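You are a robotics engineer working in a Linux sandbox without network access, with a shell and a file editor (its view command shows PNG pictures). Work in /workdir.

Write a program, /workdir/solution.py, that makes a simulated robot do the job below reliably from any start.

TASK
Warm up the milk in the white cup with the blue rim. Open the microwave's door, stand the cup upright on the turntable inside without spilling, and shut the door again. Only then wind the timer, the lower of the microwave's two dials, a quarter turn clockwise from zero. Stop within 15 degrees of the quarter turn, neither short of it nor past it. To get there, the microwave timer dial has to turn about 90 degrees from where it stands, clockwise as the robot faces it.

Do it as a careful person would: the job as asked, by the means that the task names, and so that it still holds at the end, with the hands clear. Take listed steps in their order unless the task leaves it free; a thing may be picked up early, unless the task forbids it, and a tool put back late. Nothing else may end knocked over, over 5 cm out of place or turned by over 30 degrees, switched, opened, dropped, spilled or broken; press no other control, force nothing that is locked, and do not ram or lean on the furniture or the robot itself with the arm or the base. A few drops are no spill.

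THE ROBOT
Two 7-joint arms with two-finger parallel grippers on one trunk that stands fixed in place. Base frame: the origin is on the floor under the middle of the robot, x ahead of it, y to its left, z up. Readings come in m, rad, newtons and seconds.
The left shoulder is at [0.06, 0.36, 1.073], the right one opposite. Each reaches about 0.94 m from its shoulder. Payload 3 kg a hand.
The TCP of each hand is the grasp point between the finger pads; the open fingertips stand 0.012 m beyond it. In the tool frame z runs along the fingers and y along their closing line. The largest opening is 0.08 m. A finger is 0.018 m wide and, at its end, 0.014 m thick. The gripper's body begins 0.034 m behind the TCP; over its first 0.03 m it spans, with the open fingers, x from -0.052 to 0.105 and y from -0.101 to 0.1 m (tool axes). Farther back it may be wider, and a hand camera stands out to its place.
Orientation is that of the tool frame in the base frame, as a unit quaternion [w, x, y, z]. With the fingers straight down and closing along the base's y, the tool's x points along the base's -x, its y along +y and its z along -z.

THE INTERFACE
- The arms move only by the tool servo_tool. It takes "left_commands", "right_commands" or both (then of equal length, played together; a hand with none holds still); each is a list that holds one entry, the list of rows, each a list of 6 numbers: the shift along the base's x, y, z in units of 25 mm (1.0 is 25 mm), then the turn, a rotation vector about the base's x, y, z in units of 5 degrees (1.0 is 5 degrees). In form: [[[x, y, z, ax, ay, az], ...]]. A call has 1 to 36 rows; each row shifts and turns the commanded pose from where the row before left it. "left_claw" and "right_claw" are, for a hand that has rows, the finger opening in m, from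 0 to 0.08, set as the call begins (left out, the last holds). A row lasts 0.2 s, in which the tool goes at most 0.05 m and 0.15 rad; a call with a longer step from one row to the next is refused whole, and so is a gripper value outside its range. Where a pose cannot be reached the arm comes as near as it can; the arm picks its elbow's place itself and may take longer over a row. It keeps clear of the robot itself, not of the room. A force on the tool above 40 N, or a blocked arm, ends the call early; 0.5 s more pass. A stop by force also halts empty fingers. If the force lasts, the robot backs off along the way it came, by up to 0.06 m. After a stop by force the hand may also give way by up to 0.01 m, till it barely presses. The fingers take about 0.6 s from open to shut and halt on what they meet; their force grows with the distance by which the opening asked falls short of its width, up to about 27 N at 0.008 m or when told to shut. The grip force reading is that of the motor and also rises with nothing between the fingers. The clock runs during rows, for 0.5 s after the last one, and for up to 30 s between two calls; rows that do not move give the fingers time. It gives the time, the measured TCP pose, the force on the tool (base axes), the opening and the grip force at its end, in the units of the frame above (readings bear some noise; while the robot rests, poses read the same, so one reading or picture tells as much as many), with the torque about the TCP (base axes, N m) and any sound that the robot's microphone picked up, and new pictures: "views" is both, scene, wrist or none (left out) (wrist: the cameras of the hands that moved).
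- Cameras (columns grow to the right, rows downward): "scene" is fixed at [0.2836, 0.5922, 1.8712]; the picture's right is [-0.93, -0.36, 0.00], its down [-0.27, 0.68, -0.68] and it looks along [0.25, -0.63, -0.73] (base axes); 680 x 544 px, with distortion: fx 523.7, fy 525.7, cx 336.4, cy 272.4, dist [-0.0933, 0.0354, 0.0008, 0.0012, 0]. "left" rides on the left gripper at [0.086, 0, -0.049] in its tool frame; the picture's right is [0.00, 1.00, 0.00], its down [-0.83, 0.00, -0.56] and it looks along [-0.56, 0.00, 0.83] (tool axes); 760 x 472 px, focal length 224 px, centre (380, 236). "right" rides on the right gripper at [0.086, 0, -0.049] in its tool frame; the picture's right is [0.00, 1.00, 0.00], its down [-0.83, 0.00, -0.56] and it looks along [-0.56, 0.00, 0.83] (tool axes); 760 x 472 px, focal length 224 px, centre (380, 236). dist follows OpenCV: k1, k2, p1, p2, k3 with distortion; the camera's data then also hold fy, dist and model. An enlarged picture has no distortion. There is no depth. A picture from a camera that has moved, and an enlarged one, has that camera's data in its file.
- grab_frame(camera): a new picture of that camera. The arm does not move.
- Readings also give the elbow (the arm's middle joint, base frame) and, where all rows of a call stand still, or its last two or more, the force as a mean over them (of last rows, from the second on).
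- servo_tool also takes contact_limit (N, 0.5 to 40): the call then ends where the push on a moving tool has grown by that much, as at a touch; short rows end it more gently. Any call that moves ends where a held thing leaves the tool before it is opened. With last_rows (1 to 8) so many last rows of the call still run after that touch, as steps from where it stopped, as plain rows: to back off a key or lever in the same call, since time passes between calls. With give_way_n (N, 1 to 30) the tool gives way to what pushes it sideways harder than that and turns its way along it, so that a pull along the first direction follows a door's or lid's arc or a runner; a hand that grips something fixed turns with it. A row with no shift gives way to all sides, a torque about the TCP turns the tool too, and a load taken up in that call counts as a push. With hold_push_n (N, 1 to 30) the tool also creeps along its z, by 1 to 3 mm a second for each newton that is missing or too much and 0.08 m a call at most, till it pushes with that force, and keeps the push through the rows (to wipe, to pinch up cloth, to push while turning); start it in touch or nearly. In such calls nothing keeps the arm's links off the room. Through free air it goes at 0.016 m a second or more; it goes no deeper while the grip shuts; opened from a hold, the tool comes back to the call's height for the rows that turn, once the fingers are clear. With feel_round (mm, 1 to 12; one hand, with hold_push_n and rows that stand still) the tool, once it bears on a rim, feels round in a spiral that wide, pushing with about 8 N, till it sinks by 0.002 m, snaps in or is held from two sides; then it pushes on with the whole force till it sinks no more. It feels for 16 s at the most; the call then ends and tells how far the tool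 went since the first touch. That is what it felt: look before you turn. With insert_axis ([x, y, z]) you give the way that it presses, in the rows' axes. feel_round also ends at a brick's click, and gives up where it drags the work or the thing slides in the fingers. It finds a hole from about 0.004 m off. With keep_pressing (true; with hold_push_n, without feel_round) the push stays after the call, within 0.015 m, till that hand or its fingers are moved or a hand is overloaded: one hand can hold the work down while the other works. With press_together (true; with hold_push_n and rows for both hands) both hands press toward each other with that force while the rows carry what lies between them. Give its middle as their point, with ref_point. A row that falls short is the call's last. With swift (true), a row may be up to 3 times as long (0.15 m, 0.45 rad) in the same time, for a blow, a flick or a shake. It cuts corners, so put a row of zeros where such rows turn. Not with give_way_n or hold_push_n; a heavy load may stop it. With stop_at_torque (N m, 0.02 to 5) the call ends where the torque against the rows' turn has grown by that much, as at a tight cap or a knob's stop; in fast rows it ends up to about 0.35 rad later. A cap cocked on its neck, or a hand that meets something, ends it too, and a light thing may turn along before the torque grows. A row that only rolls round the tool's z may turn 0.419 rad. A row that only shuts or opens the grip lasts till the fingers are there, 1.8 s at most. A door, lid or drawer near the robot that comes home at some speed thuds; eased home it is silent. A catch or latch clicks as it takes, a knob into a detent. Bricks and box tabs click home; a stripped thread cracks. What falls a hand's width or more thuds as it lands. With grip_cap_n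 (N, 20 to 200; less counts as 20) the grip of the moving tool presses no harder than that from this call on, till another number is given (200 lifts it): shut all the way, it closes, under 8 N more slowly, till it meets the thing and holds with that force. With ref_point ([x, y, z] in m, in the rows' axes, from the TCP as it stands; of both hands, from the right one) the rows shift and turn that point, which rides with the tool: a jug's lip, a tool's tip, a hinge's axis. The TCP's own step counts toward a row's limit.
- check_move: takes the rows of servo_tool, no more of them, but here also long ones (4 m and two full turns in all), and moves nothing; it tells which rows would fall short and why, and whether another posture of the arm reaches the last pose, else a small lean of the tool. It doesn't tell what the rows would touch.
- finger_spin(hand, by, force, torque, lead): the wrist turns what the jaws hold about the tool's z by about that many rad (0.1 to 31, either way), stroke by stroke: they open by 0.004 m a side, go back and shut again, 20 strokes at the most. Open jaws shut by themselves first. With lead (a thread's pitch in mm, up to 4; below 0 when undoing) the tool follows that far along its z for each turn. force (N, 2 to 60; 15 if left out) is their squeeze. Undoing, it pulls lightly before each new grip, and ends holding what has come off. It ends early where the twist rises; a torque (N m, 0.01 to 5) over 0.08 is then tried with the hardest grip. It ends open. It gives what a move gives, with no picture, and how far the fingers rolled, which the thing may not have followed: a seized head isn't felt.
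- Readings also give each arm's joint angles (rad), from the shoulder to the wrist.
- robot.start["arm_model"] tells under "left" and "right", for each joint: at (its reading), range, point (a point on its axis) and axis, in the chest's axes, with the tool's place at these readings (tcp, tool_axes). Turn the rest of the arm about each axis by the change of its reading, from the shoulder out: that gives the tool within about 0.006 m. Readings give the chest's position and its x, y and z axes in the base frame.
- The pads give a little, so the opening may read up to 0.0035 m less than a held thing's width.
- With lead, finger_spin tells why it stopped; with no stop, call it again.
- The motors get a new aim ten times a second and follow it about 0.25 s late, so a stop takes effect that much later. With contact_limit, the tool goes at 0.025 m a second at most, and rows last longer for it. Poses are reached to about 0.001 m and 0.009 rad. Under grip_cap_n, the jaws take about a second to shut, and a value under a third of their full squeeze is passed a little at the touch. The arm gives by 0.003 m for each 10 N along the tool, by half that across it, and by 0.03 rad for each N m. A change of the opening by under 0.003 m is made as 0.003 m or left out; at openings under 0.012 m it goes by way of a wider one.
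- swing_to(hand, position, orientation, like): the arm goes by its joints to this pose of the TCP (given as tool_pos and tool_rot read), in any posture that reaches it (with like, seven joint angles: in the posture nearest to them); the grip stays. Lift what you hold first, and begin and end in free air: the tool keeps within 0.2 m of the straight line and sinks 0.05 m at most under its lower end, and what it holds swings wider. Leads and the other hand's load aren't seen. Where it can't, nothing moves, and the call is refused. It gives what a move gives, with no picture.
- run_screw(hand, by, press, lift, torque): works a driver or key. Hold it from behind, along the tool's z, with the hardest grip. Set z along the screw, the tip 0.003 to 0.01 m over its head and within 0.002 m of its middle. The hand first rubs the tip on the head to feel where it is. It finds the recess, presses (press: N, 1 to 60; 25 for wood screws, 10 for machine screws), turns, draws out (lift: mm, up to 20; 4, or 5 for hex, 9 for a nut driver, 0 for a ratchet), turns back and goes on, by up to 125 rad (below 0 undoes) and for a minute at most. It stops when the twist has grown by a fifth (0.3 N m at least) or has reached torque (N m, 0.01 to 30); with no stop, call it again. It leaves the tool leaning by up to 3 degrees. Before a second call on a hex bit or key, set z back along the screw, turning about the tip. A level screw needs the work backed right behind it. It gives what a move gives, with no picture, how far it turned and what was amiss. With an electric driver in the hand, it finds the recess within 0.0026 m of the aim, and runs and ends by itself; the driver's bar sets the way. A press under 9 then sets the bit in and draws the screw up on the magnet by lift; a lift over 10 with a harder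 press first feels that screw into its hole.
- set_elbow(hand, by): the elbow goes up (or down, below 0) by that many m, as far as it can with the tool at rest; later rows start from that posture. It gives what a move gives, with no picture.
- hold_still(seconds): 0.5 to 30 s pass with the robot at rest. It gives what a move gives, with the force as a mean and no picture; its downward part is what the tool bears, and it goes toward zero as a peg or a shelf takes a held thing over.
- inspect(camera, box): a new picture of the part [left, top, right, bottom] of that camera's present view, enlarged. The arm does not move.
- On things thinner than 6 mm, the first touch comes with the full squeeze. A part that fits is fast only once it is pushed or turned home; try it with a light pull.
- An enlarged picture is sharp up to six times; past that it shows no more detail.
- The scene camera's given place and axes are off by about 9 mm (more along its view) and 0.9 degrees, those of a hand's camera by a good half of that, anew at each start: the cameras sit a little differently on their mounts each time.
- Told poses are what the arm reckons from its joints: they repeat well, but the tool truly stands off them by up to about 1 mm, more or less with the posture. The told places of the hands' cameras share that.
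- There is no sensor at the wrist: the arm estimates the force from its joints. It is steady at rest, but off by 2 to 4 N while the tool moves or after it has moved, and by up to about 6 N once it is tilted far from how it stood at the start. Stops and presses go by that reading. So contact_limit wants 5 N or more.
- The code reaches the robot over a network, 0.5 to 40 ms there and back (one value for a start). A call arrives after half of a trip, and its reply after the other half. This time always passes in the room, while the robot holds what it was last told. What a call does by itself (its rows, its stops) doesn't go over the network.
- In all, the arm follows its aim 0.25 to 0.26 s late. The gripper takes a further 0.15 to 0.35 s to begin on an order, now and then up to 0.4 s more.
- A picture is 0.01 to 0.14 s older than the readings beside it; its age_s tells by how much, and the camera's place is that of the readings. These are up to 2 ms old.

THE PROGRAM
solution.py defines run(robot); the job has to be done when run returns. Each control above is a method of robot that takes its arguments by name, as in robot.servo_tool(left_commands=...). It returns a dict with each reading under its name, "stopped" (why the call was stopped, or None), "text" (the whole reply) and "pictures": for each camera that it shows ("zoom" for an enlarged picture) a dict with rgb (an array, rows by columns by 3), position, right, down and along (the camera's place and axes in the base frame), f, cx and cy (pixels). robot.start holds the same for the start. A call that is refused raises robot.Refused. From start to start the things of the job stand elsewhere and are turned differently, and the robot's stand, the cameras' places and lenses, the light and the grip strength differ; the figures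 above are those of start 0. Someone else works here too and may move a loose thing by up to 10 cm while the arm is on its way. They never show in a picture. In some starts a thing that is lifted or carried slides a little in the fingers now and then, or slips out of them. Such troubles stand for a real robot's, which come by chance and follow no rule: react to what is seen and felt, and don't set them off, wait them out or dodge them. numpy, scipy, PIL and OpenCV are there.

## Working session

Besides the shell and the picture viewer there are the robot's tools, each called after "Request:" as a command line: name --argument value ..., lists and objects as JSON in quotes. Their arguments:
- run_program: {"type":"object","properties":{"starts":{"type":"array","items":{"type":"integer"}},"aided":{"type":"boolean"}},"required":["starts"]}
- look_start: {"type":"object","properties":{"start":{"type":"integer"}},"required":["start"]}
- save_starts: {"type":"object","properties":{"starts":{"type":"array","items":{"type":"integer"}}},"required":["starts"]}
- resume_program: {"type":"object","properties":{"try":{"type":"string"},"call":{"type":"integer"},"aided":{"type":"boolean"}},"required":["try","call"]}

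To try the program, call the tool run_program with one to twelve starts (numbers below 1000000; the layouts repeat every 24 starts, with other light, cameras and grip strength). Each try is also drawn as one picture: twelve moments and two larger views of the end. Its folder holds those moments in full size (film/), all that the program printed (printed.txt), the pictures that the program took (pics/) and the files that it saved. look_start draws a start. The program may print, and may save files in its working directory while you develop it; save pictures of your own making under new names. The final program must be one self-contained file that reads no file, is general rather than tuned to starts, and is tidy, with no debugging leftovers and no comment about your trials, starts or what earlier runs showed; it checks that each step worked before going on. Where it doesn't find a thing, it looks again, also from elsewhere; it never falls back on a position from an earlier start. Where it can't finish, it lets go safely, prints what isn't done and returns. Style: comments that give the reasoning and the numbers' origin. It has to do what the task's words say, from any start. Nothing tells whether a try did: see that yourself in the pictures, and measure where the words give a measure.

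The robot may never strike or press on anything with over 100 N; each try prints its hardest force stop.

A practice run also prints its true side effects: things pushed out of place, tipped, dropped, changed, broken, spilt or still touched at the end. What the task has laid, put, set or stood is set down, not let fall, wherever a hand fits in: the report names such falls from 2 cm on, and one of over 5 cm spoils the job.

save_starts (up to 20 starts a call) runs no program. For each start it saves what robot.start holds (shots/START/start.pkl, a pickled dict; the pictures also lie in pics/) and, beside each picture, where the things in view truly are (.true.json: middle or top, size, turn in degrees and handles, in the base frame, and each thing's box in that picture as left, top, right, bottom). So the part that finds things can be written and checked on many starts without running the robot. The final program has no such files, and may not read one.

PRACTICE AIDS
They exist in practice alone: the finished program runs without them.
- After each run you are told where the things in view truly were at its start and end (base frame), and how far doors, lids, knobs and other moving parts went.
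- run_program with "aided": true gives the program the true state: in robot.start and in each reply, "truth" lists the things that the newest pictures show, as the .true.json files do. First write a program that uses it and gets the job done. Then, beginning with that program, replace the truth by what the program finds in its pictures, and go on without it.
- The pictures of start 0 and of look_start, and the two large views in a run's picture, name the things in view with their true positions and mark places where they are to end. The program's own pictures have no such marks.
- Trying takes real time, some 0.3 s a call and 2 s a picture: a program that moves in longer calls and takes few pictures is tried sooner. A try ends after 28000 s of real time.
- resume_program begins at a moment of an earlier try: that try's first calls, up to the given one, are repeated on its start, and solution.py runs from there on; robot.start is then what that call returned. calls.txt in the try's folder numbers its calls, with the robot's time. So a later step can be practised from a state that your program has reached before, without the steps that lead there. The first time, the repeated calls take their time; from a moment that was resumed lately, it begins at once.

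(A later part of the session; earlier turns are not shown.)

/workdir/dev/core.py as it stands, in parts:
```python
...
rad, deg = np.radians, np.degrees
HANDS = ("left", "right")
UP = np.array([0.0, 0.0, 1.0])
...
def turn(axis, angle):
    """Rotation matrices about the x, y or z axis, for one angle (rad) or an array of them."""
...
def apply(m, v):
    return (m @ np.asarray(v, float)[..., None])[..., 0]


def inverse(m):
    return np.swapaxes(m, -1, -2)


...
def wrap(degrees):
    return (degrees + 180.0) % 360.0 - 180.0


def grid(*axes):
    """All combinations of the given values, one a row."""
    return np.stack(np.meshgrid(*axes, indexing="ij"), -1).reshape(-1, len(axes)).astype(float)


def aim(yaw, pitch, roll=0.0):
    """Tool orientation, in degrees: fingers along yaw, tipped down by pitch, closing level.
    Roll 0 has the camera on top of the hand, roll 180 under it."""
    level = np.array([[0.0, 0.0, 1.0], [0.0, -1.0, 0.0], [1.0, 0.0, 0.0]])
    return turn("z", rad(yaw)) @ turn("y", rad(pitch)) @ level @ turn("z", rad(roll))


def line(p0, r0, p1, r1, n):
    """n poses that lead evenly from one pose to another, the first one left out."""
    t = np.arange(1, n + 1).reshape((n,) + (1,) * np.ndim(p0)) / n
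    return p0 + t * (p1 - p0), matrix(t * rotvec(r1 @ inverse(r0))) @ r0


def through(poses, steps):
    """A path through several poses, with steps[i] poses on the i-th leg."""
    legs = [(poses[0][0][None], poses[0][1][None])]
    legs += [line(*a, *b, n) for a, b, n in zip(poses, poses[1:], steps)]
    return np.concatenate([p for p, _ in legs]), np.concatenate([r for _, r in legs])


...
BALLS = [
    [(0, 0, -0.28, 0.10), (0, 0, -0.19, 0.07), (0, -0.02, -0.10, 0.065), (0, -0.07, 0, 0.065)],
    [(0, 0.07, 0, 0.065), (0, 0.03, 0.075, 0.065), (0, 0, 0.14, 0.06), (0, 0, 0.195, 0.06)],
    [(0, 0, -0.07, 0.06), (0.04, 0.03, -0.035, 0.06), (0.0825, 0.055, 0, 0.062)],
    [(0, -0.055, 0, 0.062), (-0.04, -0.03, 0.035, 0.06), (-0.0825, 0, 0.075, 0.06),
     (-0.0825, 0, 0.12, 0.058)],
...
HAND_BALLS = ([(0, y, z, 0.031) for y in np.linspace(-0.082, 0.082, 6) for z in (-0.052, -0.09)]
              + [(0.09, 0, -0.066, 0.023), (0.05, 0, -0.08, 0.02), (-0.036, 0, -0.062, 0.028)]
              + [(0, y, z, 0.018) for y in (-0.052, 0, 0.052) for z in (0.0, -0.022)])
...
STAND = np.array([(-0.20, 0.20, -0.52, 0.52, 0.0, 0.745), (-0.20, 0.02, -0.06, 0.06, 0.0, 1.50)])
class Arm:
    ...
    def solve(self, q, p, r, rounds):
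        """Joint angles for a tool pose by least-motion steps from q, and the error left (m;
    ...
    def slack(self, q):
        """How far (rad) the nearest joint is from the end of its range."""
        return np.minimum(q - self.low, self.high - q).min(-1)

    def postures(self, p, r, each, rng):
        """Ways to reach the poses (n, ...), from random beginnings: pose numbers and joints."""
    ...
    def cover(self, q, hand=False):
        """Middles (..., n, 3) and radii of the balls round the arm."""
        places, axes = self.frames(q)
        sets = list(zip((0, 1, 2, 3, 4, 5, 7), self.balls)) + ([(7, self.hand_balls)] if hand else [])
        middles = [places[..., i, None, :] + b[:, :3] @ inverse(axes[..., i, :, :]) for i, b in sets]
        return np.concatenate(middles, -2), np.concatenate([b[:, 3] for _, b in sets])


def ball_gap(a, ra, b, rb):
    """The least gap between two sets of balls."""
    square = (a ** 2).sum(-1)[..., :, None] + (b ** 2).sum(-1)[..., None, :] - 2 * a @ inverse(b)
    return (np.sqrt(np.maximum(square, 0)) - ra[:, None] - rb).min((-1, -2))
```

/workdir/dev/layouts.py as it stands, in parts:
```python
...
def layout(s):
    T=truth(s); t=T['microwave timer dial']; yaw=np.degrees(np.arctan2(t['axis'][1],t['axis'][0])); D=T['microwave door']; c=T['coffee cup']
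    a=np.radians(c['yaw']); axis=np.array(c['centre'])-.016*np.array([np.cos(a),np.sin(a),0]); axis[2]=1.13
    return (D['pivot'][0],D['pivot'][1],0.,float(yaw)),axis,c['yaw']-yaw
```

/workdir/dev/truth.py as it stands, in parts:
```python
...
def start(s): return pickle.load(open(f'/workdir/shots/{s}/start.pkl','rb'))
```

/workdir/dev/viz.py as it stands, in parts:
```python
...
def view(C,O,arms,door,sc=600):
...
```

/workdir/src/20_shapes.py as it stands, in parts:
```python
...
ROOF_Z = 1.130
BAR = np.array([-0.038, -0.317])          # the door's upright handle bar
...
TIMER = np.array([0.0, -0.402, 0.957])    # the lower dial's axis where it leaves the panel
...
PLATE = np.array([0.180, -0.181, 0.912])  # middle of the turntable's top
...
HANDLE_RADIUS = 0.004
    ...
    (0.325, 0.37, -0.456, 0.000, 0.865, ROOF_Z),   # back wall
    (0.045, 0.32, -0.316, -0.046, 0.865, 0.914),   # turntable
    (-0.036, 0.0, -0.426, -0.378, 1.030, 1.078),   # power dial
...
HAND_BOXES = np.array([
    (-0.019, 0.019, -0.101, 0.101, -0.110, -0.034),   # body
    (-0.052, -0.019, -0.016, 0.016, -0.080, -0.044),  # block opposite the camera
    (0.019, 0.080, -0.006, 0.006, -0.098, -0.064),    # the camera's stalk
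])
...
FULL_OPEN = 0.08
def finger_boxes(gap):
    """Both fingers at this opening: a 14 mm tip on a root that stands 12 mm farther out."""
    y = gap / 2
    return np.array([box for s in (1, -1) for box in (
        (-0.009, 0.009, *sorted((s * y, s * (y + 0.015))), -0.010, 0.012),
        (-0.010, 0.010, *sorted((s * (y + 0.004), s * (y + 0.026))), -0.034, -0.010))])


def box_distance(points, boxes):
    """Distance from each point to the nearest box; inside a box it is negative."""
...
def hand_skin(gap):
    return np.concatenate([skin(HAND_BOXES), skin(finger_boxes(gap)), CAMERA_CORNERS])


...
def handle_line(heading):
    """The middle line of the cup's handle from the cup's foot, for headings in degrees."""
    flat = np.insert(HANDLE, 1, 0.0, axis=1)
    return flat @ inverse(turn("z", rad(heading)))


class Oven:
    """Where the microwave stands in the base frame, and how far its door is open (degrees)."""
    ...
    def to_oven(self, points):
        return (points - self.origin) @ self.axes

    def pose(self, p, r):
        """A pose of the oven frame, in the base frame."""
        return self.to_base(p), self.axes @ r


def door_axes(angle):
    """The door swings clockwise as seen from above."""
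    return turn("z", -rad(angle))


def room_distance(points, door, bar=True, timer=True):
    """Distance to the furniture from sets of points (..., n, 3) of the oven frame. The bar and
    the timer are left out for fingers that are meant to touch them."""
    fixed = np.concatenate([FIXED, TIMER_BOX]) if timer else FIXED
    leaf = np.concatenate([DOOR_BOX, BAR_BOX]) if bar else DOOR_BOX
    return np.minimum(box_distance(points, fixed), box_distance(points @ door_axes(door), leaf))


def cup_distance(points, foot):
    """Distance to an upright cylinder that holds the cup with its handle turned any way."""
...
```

View /workdir/dev/m1.png

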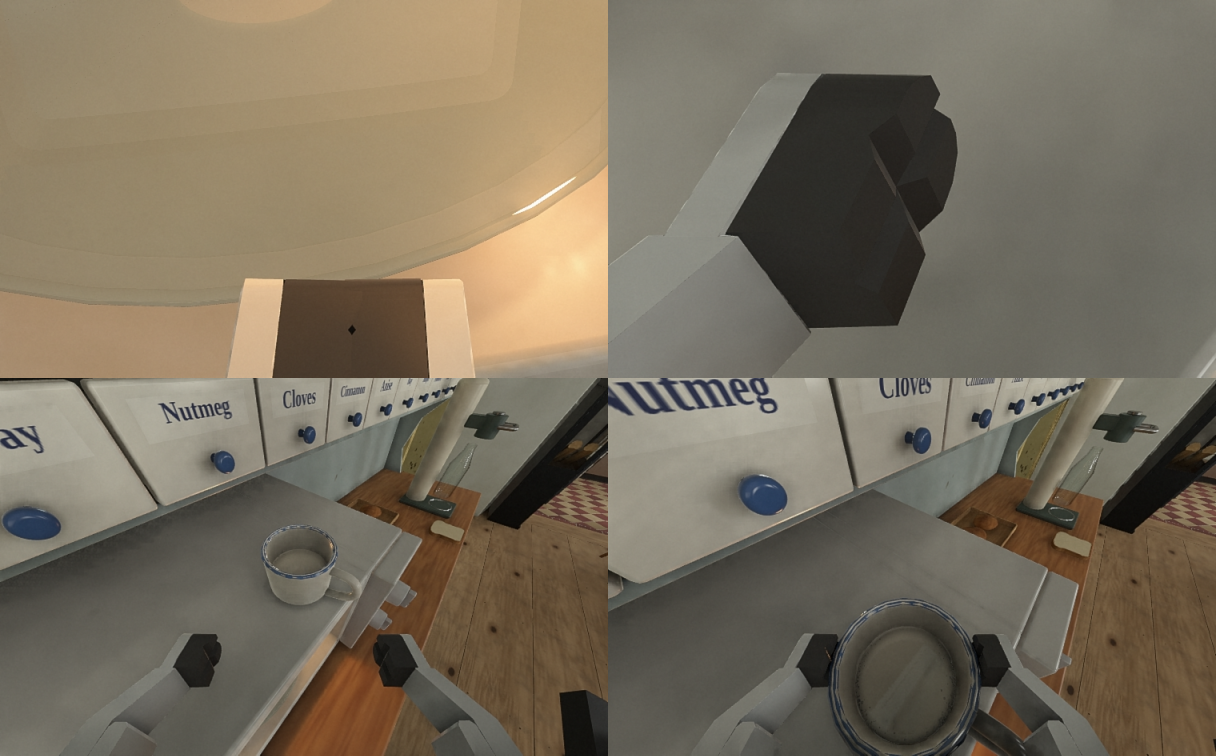

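```bash
cd /workdir
sed -i 's/(0.045, 0.32, -0.316, -0.046, 0.865, 0.914),   # turntable/(0.045, 0.32, -0.316, -0.046, 0.865, 0.912),   # turntable/; s/^CUP_WIDTH, CUP_HEIGHT, RIM_RADIUS = .*/CUP_RADIUS, CUP_HEIGHT = 0.034, 0.060/' src/20_shapes.py
cat > src/40_plan.py <<'E'
# ---------------------------------------------------------------------------------------------
# Planning. Each step has a family of tool paths (oven frame); all are tried from many postures
# of both arms and the best is taken. "Room" is the tightest clearance on the way, in units of
# what is comfortable: 1 is ample, and under LEAST_ROOM a path is not used.
# ---------------------------------------------------------------------------------------------
HAND_ROOM = 0.008    # m: the hand's shape and the microwave's place are known to about 2 mm
ARM_ROOM = 0.022     # m: the balls are good to 5 mm and the elbow strays by 0.04 rad
SELF_ROOM = 0.04     # m: to the robot's own parts, where it would turn aside by itself
JOINT_ROOM = 0.2     # rad: at the end of a joint's range the servo jumps to another posture
LEAST_ROOM = 0.3
WIDE_OPEN = 99.0     # degrees: the door's stop is at 100, and an arm may need nearly all of it
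BAR_GAP, DIAL_GAP = 0.04, 0.056   # finger openings on the way in

# Ways to hold the bar: pitch, roll, height. A steep hand holds its top end, so that the palm
# stays above it; the wrist is then far from its limits.
BAR_HOLDS = np.array([(55, 180, 1.069), (68, 180, 1.074), (42, 180, 1.068), (22, 180, 1.03), (22, 0, 1.0)])
# Ways to hold the cup: pitch, roll, the TCP's height over its foot, and how far the TCP stays
# short of its axis so that the palm clears the rim by 3 mm. Only a flat hand with the camera on
# top fits into the 0.188 m over the turntable, and then the cup's handle has to point away.
CARRY_HOLDS = np.array([(18, 0, 0.046, 0.0065), (26, 0, 0.043, 0.008), (12, 0, 0.050, 0.0055)])
# To turn the cup or fetch it from under the drawers, it may also be held from higher up, or by
# the 6 mm of wall above its handle, which suits any heading but is the least firm.
STEEP_HOLDS = np.array([(52, 180, 0.053, 0.0), (65, 180, 0.053, 0.0), (45, 0, 0.053, 0.003)])
RIM_HOLDS = np.array([(20, 0, 0.062, 0.004), (5, 0, 0.065, 0.004)])
CARRY_LIFT = 0.008   # m over the turntable; the camera then has about as much under the ceiling
FRONT_X = -0.06      # here the cup and its handle pass the roof's edge with 20 mm to spare
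STAGE_X = 0.085      # here the cup's foot is 30 mm inside that edge and far from the drawers


def cup_pose(foot, yaw, hold):
    """The tool pose that holds a cup with this foot."""
    pitch, roll, height, short = np.moveaxis(hold, -1, 0)
    offset = np.stack([-short * np.cos(rad(yaw)), -short * np.sin(rad(yaw)), height], -1)
    return foot + offset, aim(yaw, pitch, roll)


def before_cup(p, r, yaw, hold):
    """Where a grasp begins and ends: 8 cm off, clear of the handle, with the cup in full view.
    A flat hand comes in level, which keeps it under the drawers; a steep one along its fingers."""
    slope = rad(np.where(hold[..., 0] > 40, 40.0, 5.0))
    way = np.stack([np.cos(slope) * np.cos(rad(yaw)), np.cos(slope) * np.sin(rad(yaw)), -np.sin(slope)], -1)
    return p - 0.08 * way, r


def roof_lift(foot):
    """Under the spice shelf there are only 6 mm over the cup's rim."""
    return 0.003 if foot[0] + CUP_RADIUS > 0.19 else 0.006


def bar_pose(angle, slant, hold):
    """The tool pose at the bar; slant is the hand's yaw from square to the door."""
    pitch, roll, height = np.moveaxis(hold, -1, 0)
    at = np.stack(np.broadcast_arrays(BAR[0] + 0.001, BAR[1], height), -1)
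    return apply(door_axes(angle), at), aim(slant - angle, pitch, roll)


def dial_pose(roll, pitch):
    """The pads lie on the outer 13 mm of the dial's drum, and the palm passes the bar by 9 mm."""
    return TIMER + np.zeros(np.shape(roll) + (3,)) - (0.019, 0, 0), turn("x", rad(roll)) @ aim(0 * roll, pitch)


def backed(pose, by):
    p, r = pose
    return p - by * r[..., 2], r


class Plan:
    """The chosen arm, the posture in which it begins, and the step's own figures."""

    def __init__(self, arm, q, worth, **figures):
        self.arm, self.q, self.worth = arm, q, worth
        self.__dict__.update(figures)


def best(plans):
    return max((plan for plan in plans if plan is not None), key=lambda plan: plan.worth, default=None)


class Planner:
    def __init__(self, start):
        self.arms = [Arm(side, start) for side in HANDS]
        self.rng = np.random.default_rng(0)
        self.oven = None
        self.cup = None      # its foot in the oven frame, while it stands on the roof
        self.entries = {}

    def other(self, arm):
        return self.arms[arm is self.arms[0]]

    def parked(self, arm):
        """Folded over its own base and turned outward, away from the work and the other arm."""
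        return np.array([-1.1, -0.75, 0.0, 2.2, 0.0, 1.7, -0.3])

    def body_room(self, arm, q, door, other_q=None, hand=False):
        """Room of the arm in postures q. With hand, the hand and the cup on the roof count too."""
        middles, radii = arm.cover(q, hand=True)
        links = len(radii) - len(HAND_BALLS)
        n = len(radii) if hand else links
        room = arm.slack(q) / JOINT_ROOM
        if self.oven is not None:
            local = self.oven.to_oven(middles[..., :n, :])
            gap = room_distance(local, door)
            if hand and self.cup is not None:
                gap = np.minimum(gap, cup_distance(local, self.cup))
            room = np.minimum(room, (gap - radii[:n]).min(-1) / ARM_ROOM)
        other = self.other(arm)
        base, forearm = len(BALLS[0]), sum(map(len, BALLS[:4])) + 3
        gap = np.minimum.reduce([
            ball_gap(middles, radii, *other.cover(self.parked(other) if other_q is None else other_q, hand=True)),
            ball_gap(middles[..., forearm:, :], radii[forearm:], middles[..., :base + 3, :], radii[:base + 3]),
            (box_distance(middles[..., base:, :], STAND) - radii[base:]).min(-1)])
        return np.minimum(room, gap / SELF_ROOM)

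    def hand_room(self, path, door, gap, **spare):
        """Room of the hand alone, on paths (steps, n, ...)."""
        points = hand_skin(gap)
        doors = np.broadcast_to(door, len(path[0]))
        return np.min([room_distance(p[:, None] + points @ inverse(r), d, **spare).min(-1)
                       for p, r, d in zip(*path, doors)], 0) / HAND_ROOM

    def follow(self, arm, q, path, door, room):
        """Lead postures q (n, 7) along paths as the servo would: the last postures, and the room."""
        q, room = q.copy(), np.array(room, float)
        doors = np.broadcast_to(door, len(path[0]))
        for p, r, d in zip(*self.oven.pose(*path), doors):
            live = np.flatnonzero(room > LEAST_ROOM)
            if not len(live):
                break
            new, error = arm.solve(q[live], p[live], r[live], 3)
            # Joints that race between neighbouring poses mark a singular posture.
            calm = np.where(error < 1e-3, (0.6 - np.abs(new - q[live]).max(-1)) / 0.25, 0)
            room[live] = np.minimum.reduce([room[live], calm, self.body_room(arm, new, d)])
            q[live] = new
        return q, room

    def trials(self, arm, path, door, room, each):
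        """Follow each usable path from several postures: path numbers, first and last postures, room."""
        usable = np.flatnonzero(room > LEAST_ROOM)
        index, first = arm.postures(*self.oven.pose(path[0][0, usable], path[1][0, usable]), each, self.rng)
        index = usable[index]
        last, room = self.follow(arm, first, (path[0][:, index], path[1][:, index]), door, room[index])
        keep = room > LEAST_ROOM
        return index[keep], first[keep], last[keep], room[keep]

    def choose(self, arm, q, room, cost, **figures):
        """The best trial. Room beyond the ample counts a little, and so does a plain posture."""
        if not len(q):
            return None
        worth = np.minimum(room, 1) + 0.1 * np.minimum(room, 2) - cost - 0.02 * np.abs(q[:, :3]).sum(1)
        k = worth.argmax()
        return Plan(arm, q[k], worth[k], room=room[k], **{name: v[k] for name, v in figures.items()})

    def door(self, begin, end):
        """Swing the door by its bar. The bar is round, so the hand need not turn as far as the door."""
        g = grid(range(len(BAR_HOLDS)), (-15, 0, 15, 30), (0, 20, 40))
        hold, shut, wide = BAR_HOLDS[g[:, 0].astype(int)], g[:, 1], g[:, 1] + g[:, 2]
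        angles = np.linspace(begin, end, 18)
        arc = bar_pose(angles[:, None], shut + (wide - shut) * angles[:, None] / WIDE_OPEN, hold)
        first, last = (arc[0][0], arc[1][0]), (arc[0][-1], arc[1][-1])
        way_in, way_out = through([backed(first, 0.08), first], [2]), line(*last, *backed(last, 0.08), 2)
        path = tuple(np.concatenate([way_in[k], arc[k], way_out[k]]) for k in (0, 1))
        doors = np.r_[[begin] * 3, angles, [end] * 2]
        room = self.hand_room(tuple(a[::2] for a in path), doors[::2], BAR_GAP)
        cost = 0.006 * g[:, 2] + 0.002 * np.abs(shut) + 0.01 * g[:, 0]
        plans = []
        for arm in self.arms:
            i, q, _, left = self.trials(arm, path, doors, room, 10)
            plans.append(self.choose(arm, q, left, cost[i], hold=hold[i], shut=shut[i], wide=wide[i]))
        return best(plans)

    def dial(self, by):
        """Turn the timer by its drum. The hand is 0.2 m wide and the dial only 0.09 m over the
        counter, so the hand cannot roll past 45 degrees either way."""
        g = grid((0, 8), np.arange(-40, 41, 10))
        pitch, begin = g[:, 0], g[:, 1] - by / 2
        arc = dial_pose(begin + np.linspace(0, by, 8)[:, None], pitch)
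        first, last = (arc[0][0], arc[1][0]), (arc[0][-1], arc[1][-1])
        way_in, way_out = through([off_dial(first), first], [3]), line(*last, *off_dial(last), 3)
        path = tuple(np.concatenate([way_in[k], arc[k], way_out[k]]) for k in (0, 1))
        room = self.hand_room(path, 0.0, DIAL_GAP, timer=False) * 1.6   # the fingertips are meant to come near
        plans = []
        for arm in self.arms:
            i, q, _, left = self.trials(arm, path, 0.0, room, 30)
            plans.append(self.choose(arm, q, left, 0.005 * np.abs(g[i, 1]) + 0.005 * pitch[i],
                                     pitch=pitch[i], begin=begin[i]))
        return best(plans)

    def ways_in(self, arm):
        """Ways from over the roof's edge to the turntable. They are found from the turntable
        outward, as it is tightest there; the servo's path is the same in both directions."""
        key = arm.side, round(self.oven.door)
        if key in self.entries:
            return self.entries[key]
        found = []
        for offs in ((0.0, 0.025, 0.045), (0.065, 0.08)):     # how far the cup stands from the middle
            g = grid(range(len(CARRY_HOLDS)), offs, (-30, 0, 30), np.arange(-30, 31, 10), (-20, 0, 20), (-0.04, 0.0))
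            g = g[(g[:, 1] > 0) | (g[:, 2] == 0)]
            hold, off, side, yaw = CARRY_HOLDS[g[:, 0].astype(int)], g[:, 1], rad(g[:, 2]), g[:, 3]
            spot = PLATE + off[:, None] * np.stack([-np.cos(side), np.sin(side), 0 * side], 1)
            gate = spot * (0, 1, 1) + np.stack([FRONT_X + 0 * off, g[:, 5], 0 * off], 1)
            gate_yaw = yaw + g[:, 4]
            inside = cup_pose(spot + CARRY_LIFT * UP, yaw, hold)
            low = cup_pose(gate + CARRY_LIFT * UP, gate_yaw, hold)
            high = cup_pose(gate * (1, 1, 0) + (ROOF_Z + 0.015) * UP, gate_yaw, hold)
            path = through([inside, low, high], [7, 6])
            room = self.hand_room(tuple(a[:9:2] for a in path), self.oven.door, FULL_OPEN) * 1.2
            i, _, q, left = self.trials(arm, path, self.oven.door, room, 5)
            cost = 5 * off[i] + 0.02 * g[i, 0] + 0.002 * np.abs(g[i, 4])
            found.append((q, left, cost, hold[i], spot[i], yaw[i], gate[i], gate_yaw[i]))
            if (left > 1).sum() > 100:
                break
        found = [np.concatenate(column) for column in zip(*found)]
        # Keep the best of each kind of posture, so that some of them also suit the cup's place.
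        order = np.argsort(found[2] - np.minimum(found[1], 1.1))
        kind = np.c_[np.round(found[0] / 0.35), found[3][:, 0]][order]
        order = order[np.sort(np.unique(kind, axis=0, return_index=True)[1])][:120]
        self.entries[key] = [column[order] for column in found]
        return self.entries[key]

    def grasp_room(self, foot, heading, yaw, hold):
        """Room of the hand as it comes to the cup: to the furniture, and to the cup's handle,
        whose heading is known to about 6 degrees."""
        p, r = cup_pose(foot, yaw, hold)
        lifted = p + roof_lift(foot) * UP, r
        path = through([before_cup(p, r, yaw, hold), (p, r), lifted], [4, 1])
        room = self.hand_room(tuple(a[::2] for a in through([before_cup(p, r, yaw, hold), (p, r), lifted], [2, 2])),
                              self.oven.door, FULL_OPEN)
        handle = (foot + handle_line(heading + np.array([-6.0, 0.0, 6.0]))).reshape(-1, 3)
        local = (handle - path[0][..., None, :]) @ path[1]
        palm = box_distance(local, HAND_BOXES).min((0, 2))
        fingers = box_distance(local, np.concatenate([finger_boxes(FULL_OPEN), finger_boxes(2 * CUP_RADIUS)]))
        over_handle = hold[:, 2] > 0.064
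        gap = np.minimum(palm, np.where(over_handle, 1.0, fingers.min((0, 2)))) - HANDLE_RADIUS
        return np.minimum(room, 0.3 + gap / 0.003)

    def carry(self, foot, heading):
        """Take the cup from the roof straight into the microwave."""
        g = grid(range(len(CARRY_HOLDS)), np.arange(-60, 61, 7.5))
        holds, yaws = CARRY_HOLDS[g[:, 0].astype(int)], g[:, 1]
        rooms = self.grasp_room(foot, heading, yaws, holds)
        plans = []
        for arm in self.arms:
            q, room, cost, hold, spot, spot_yaw, gate, gate_yaw = self.ways_in(arm)
            i, j = np.nonzero((hold[:, None] == holds).all(-1) & (rooms > LEAST_ROOM))
            if not len(i):
                continue
            way = roof_way(foot, yaws[j], hold[i], gate[i], gate_yaw[i])
            path = through([*way[::-1], before_cup(*way[0], yaws[j], hold[i])], [8, 5, 1, 1, 2])
            first, left = self.follow(arm, q[i], path, self.oven.door, np.minimum(room[i], rooms[j]))
            keep = left > LEAST_ROOM
            i, j = i[keep], j[keep]
            cost = cost[i] + 0.001 * np.abs(yaws[j]) + 0.001 * np.abs(wrap(heading - yaws[j]))
            plans.append(self.choose(arm, first[keep], left[keep], cost, hold=hold[i], yaw=yaws[j], spot=spot[i],
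                                     spot_yaw=spot_yaw[i], gate=gate[i], gate_yaw=gate_yaw[i]))
        return best(plans)

    def stage(self, foot, heading):
        """Stand the cup near the roof's front edge, in reach of the arm that has the best way
        into the microwave, with its handle turned away from that hand as far as can be."""
        ways = [self.ways_in(arm) for arm in self.arms]
        way = best(self.choose(arm, w[0], w[1], w[2], gate=w[6], gate_yaw=w[7]) for arm, w in zip(self.arms, ways))
        if way is None:
            return None
        spot = np.array([STAGE_X, way.gate[1], ROOF_Z])
        kinds = np.concatenate([CARRY_HOLDS[:2], STEEP_HOLDS, RIM_HOLDS])
        weakness = np.array([0, 0, 0.02, 0.02, 0.02, 0.25, 0.6])
        g = grid(range(len(kinds)), np.arange(-70, 71, 10))
        rooms = self.grasp_room(foot, heading, g[:, 1], kinds[g[:, 0].astype(int)])
        ends = np.arange(-70, 71, 20)
        g, rooms = np.repeat(g, len(ends), 0), np.repeat(rooms, len(ends))
        kind, yaw, end = g[:, 0].astype(int), g[:, 1], np.tile(ends, len(g) // len(ends))
        amiss = np.abs(wrap(heading + end - yaw - way.gate_yaw))
        cost = weakness[kind] + 0.008 * np.maximum(amiss - 30, 0) + 0.001 * amiss
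        pick = np.argsort(cost - np.minimum(rooms, 1))[:160]
        hold, yaw, end, cost = kinds[kind[pick]], yaw[pick], end[pick], cost[pick]
        poses = stage_way(foot, yaw, hold, spot, end)
        path = through([before_cup(*poses[0], yaw, hold), *poses, before_cup(*poses[-1], end, hold)], [2, 1, 4, 14, 2])
        room = np.minimum(rooms[pick], self.hand_room(tuple(a[4::3] for a in path), self.oven.door, FULL_OPEN))
        plans = []
        for arm in self.arms:
            i, q, _, left = self.trials(arm, path, self.oven.door, room, 6)
            plans.append(self.choose(arm, q, left, cost[i], hold=hold[i], yaw=yaw[i], spot_yaw=end[i],
                                     spot=np.tile(spot, (len(i), 1))))
        return best(plans)


def off_dial(pose):
    return pose[0] - (0.07, 0, 0), pose[1]


def roof_way(foot, yaw, hold, gate, gate_yaw):
    """Grasp, lift, leave the drawers, leave the roof, and go along its front to over the gate."""
    out = foot + roof_lift(foot) * UP
    clear = np.array([min(foot[0], STAGE_X + 0.03) - 0.002, foot[1], out[2]])
    front = np.array([FRONT_X, foot[1], ROOF_Z + 0.015])
    return [cup_pose(at, yaw, hold) for at in (foot, out, clear, front)] + [
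        cup_pose(gate * (1, 1, 0) + front * UP, gate_yaw, hold)]


def stage_way(foot, yaw, hold, spot, spot_yaw):
    """Grasp, lift, leave the drawers, and go to the spot, all a few millimetres over the roof."""
    lift = roof_lift(foot) * UP
    clear = np.array([min(foot[0], STAGE_X), foot[1], ROOF_Z + 0.005])
    return [cup_pose(at, yaw, hold) for at in (foot, foot + lift, clear)] + [
        cup_pose(spot + 0.005 * UP, spot_yaw, hold)]


E
sed -i 's/\[8, 5, 1, 1, 2\]/[8, 5, 2, 1, 2]/' src/40_plan.py
cat src/[1234]*.py > dev/core.py; cat > dev/t2.py <<'E'
import sys,time; sys.path.insert(0,'dev')
import core as C
from core import *; from layouts import *
np.set_printoptions(precision=3,suppress=True,linewidth=200)
def S(p):
    if p is None: return 'NONE'
    return p.arm.side[0].upper()+' w%.2f r%.2f '%(p.worth,p.room)+' '.join('%s=%s'%(k,np.round(v,3)) for k,v in p.__dict__.items() if k in ('hold','shut','wide','pitch','begin','yaw','spot_yaw'))+(' off %.3f'%np.linalg.norm(p.spot-PLATE) if hasattr(p,'gate') else '')
if __name__=='__main__':
  seen=set()
  for s in map(int,sys.argv[1:]):
    o,cup,hd=layout(s); P=Planner(start(s)); P.oven=Oven(*o); t=time.time(); foot=P.oven.to_oven(cup)
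    print('==',s,np.round(o,2),foot[:2],round(wrap(hd)))
    if o not in seen:
        print('  door',S(P.door(0,99))); print('  dial',S(P.dial(45)),'%.1f'%(time.time()-t))
    seen.add(o); P.oven.door=99.
    for k in range(4):
        p=P.carry(foot,hd)
        if p is not None:
            print('  carry',S(p),'%.1f'%(time.time()-t))
            if p.room>.8 or k>0: break
        p=P.stage(foot,hd)
        if p is None: print('  NO STAGE'); break
        hd=wrap(hd+p.spot_yaw-p.yaw); foot=p.spot; print('  stage',S(p),'->',hd)
E
python3 dev/t2.py 0 1 2 3 16 23
```

```text
== 0 [0.69 0.22 0.   0.  ] [ 0.086 -0.27 ] -172
  door L w1.08 r1.12 hold=[ 68.    180.      1.074] shut=0.0 wide=0.0
  dial L w1.10 r1.40 pitch=0.0 begin=-22.5 0.4
  stage R w0.70 r1.54 hold=[ 52.    180.      0.053   0.   ] yaw=-40.0 spot_yaw=50 -> -82.0
  carry R w0.99 r1.23 hold=[18.     0.     0.046  0.006] yaw=-22.5 spot_yaw=-10.0 off 0.000 3.4
== 1 [ 0.62  0.22  0.   45.  ] [ 0.115 -0.153] -139
  door R w0.88 r0.93 hold=[ 68.    180.      1.074] shut=0.0 wide=20.0
  dial R w1.12 r1.40 pitch=0.0 begin=-22.5 0.3
  stage L w0.03 r1.92 hold=[45.     0.     0.053  0.003] yaw=10.0 spot_yaw=-50 -> 161.0
  stage L w0.47 r1.92 hold=[45.     0.     0.053  0.003] yaw=0.0 spot_yaw=-50 -> 111.0
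  stage L w0.68 r1.36 hold=[ 52.    180.      0.053   0.   ] yaw=-20.0 spot_yaw=-50 -> 81.0
  carry R w0.65 r1.23 hold=[18.     0.     0.046  0.006] yaw=22.5 spot_yaw=10.0 off 0.065 3.2
== 2 [0.69 0.42 0.   0.  ] [ 0.124 -0.365] 81
  door L w1.08 r1.00 hold=[ 68.    180.      1.074] shut=0.0 wide=0.0
  dial L w1.12 r1.40 pitch=0.0 begin=-22.5 0.4
  carry L w0.80 r1.24 hold=[18.     0.     0.046  0.006] yaw=22.5 spot_yaw=10.0 off 0.045 2.4
== 3 [ 0.79 -0.08  0.    0.  ] [ 0.119 -0.196] -98
  door R w0.50 r0.75 hold=[22.  0.  1.] shut=-15.0 wide=25.0
  dial R w0.61 r0.71 pitch=0.0 begin=-42.5 0.2
  carry R w0.98 r1.14 hold=[18.     0.     0.046  0.006] yaw=-37.5 spot_yaw=-10.0 off 0.000 2.2
== 16 [ 0.62  0.36  0.   45.  ] [ 0.129 -0.104] 80
  door L w0.77 r0.77 hold=[ 68.    180.      1.074] shut=-15.0 wide=-15.0
  dial R w1.08 r1.06 pitch=0.0 begin=-22.5 0.4
  carry L w0.37 r0.84 hold=[26.     0.     0.043  0.008] yaw=37.5 spot_yaw=20.0 off 0.080 1.9
== 23 [0.69 0.12 0.   0.  ] [ 0.182 -0.309] -87
  door L w1.07 r1.12 hold=[ 68.    180.      1.074] shut=0.0 wide=0.0
  dial L w1.10 r1.40 pitch=0.0 begin=-22.5 0.3
  carry R w0.53 r0.64 hold=[12.     0.     0.05   0.006] yaw=-22.5 spot_yaw=-10.0 off 0.000 1.9
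  stage R w0.05 r0.97 hold=[5.    0.    0.065 0.004] yaw=0.0 spot_yaw=10 -> -77.0
  carry R w0.95 r0.98 hold=[18.     0.     0.046  0.006] yaw=-45.0 spot_yaw=-10.0 off 0.000 2.9
```

```bash
cd /workdir; ls -R src dev | head -60; wc -l src/*.py
```

```text
dev:
ba.py
core.py
e1.py
e2.py
e3.py
e4.py
kin.py
layouts.py
lib.py
m1.png
m2.png
m_right0.npy
mont.py
ov.py
t1.py
t2.py
truth.py
viz.py

src:
10_base.py
20_shapes.py
30_arm.py
40_plan.py
   69 src/10_base.py
  142 src/20_shapes.py
  101 src/30_arm.py
  307 src/40_plan.py
  619 total
```

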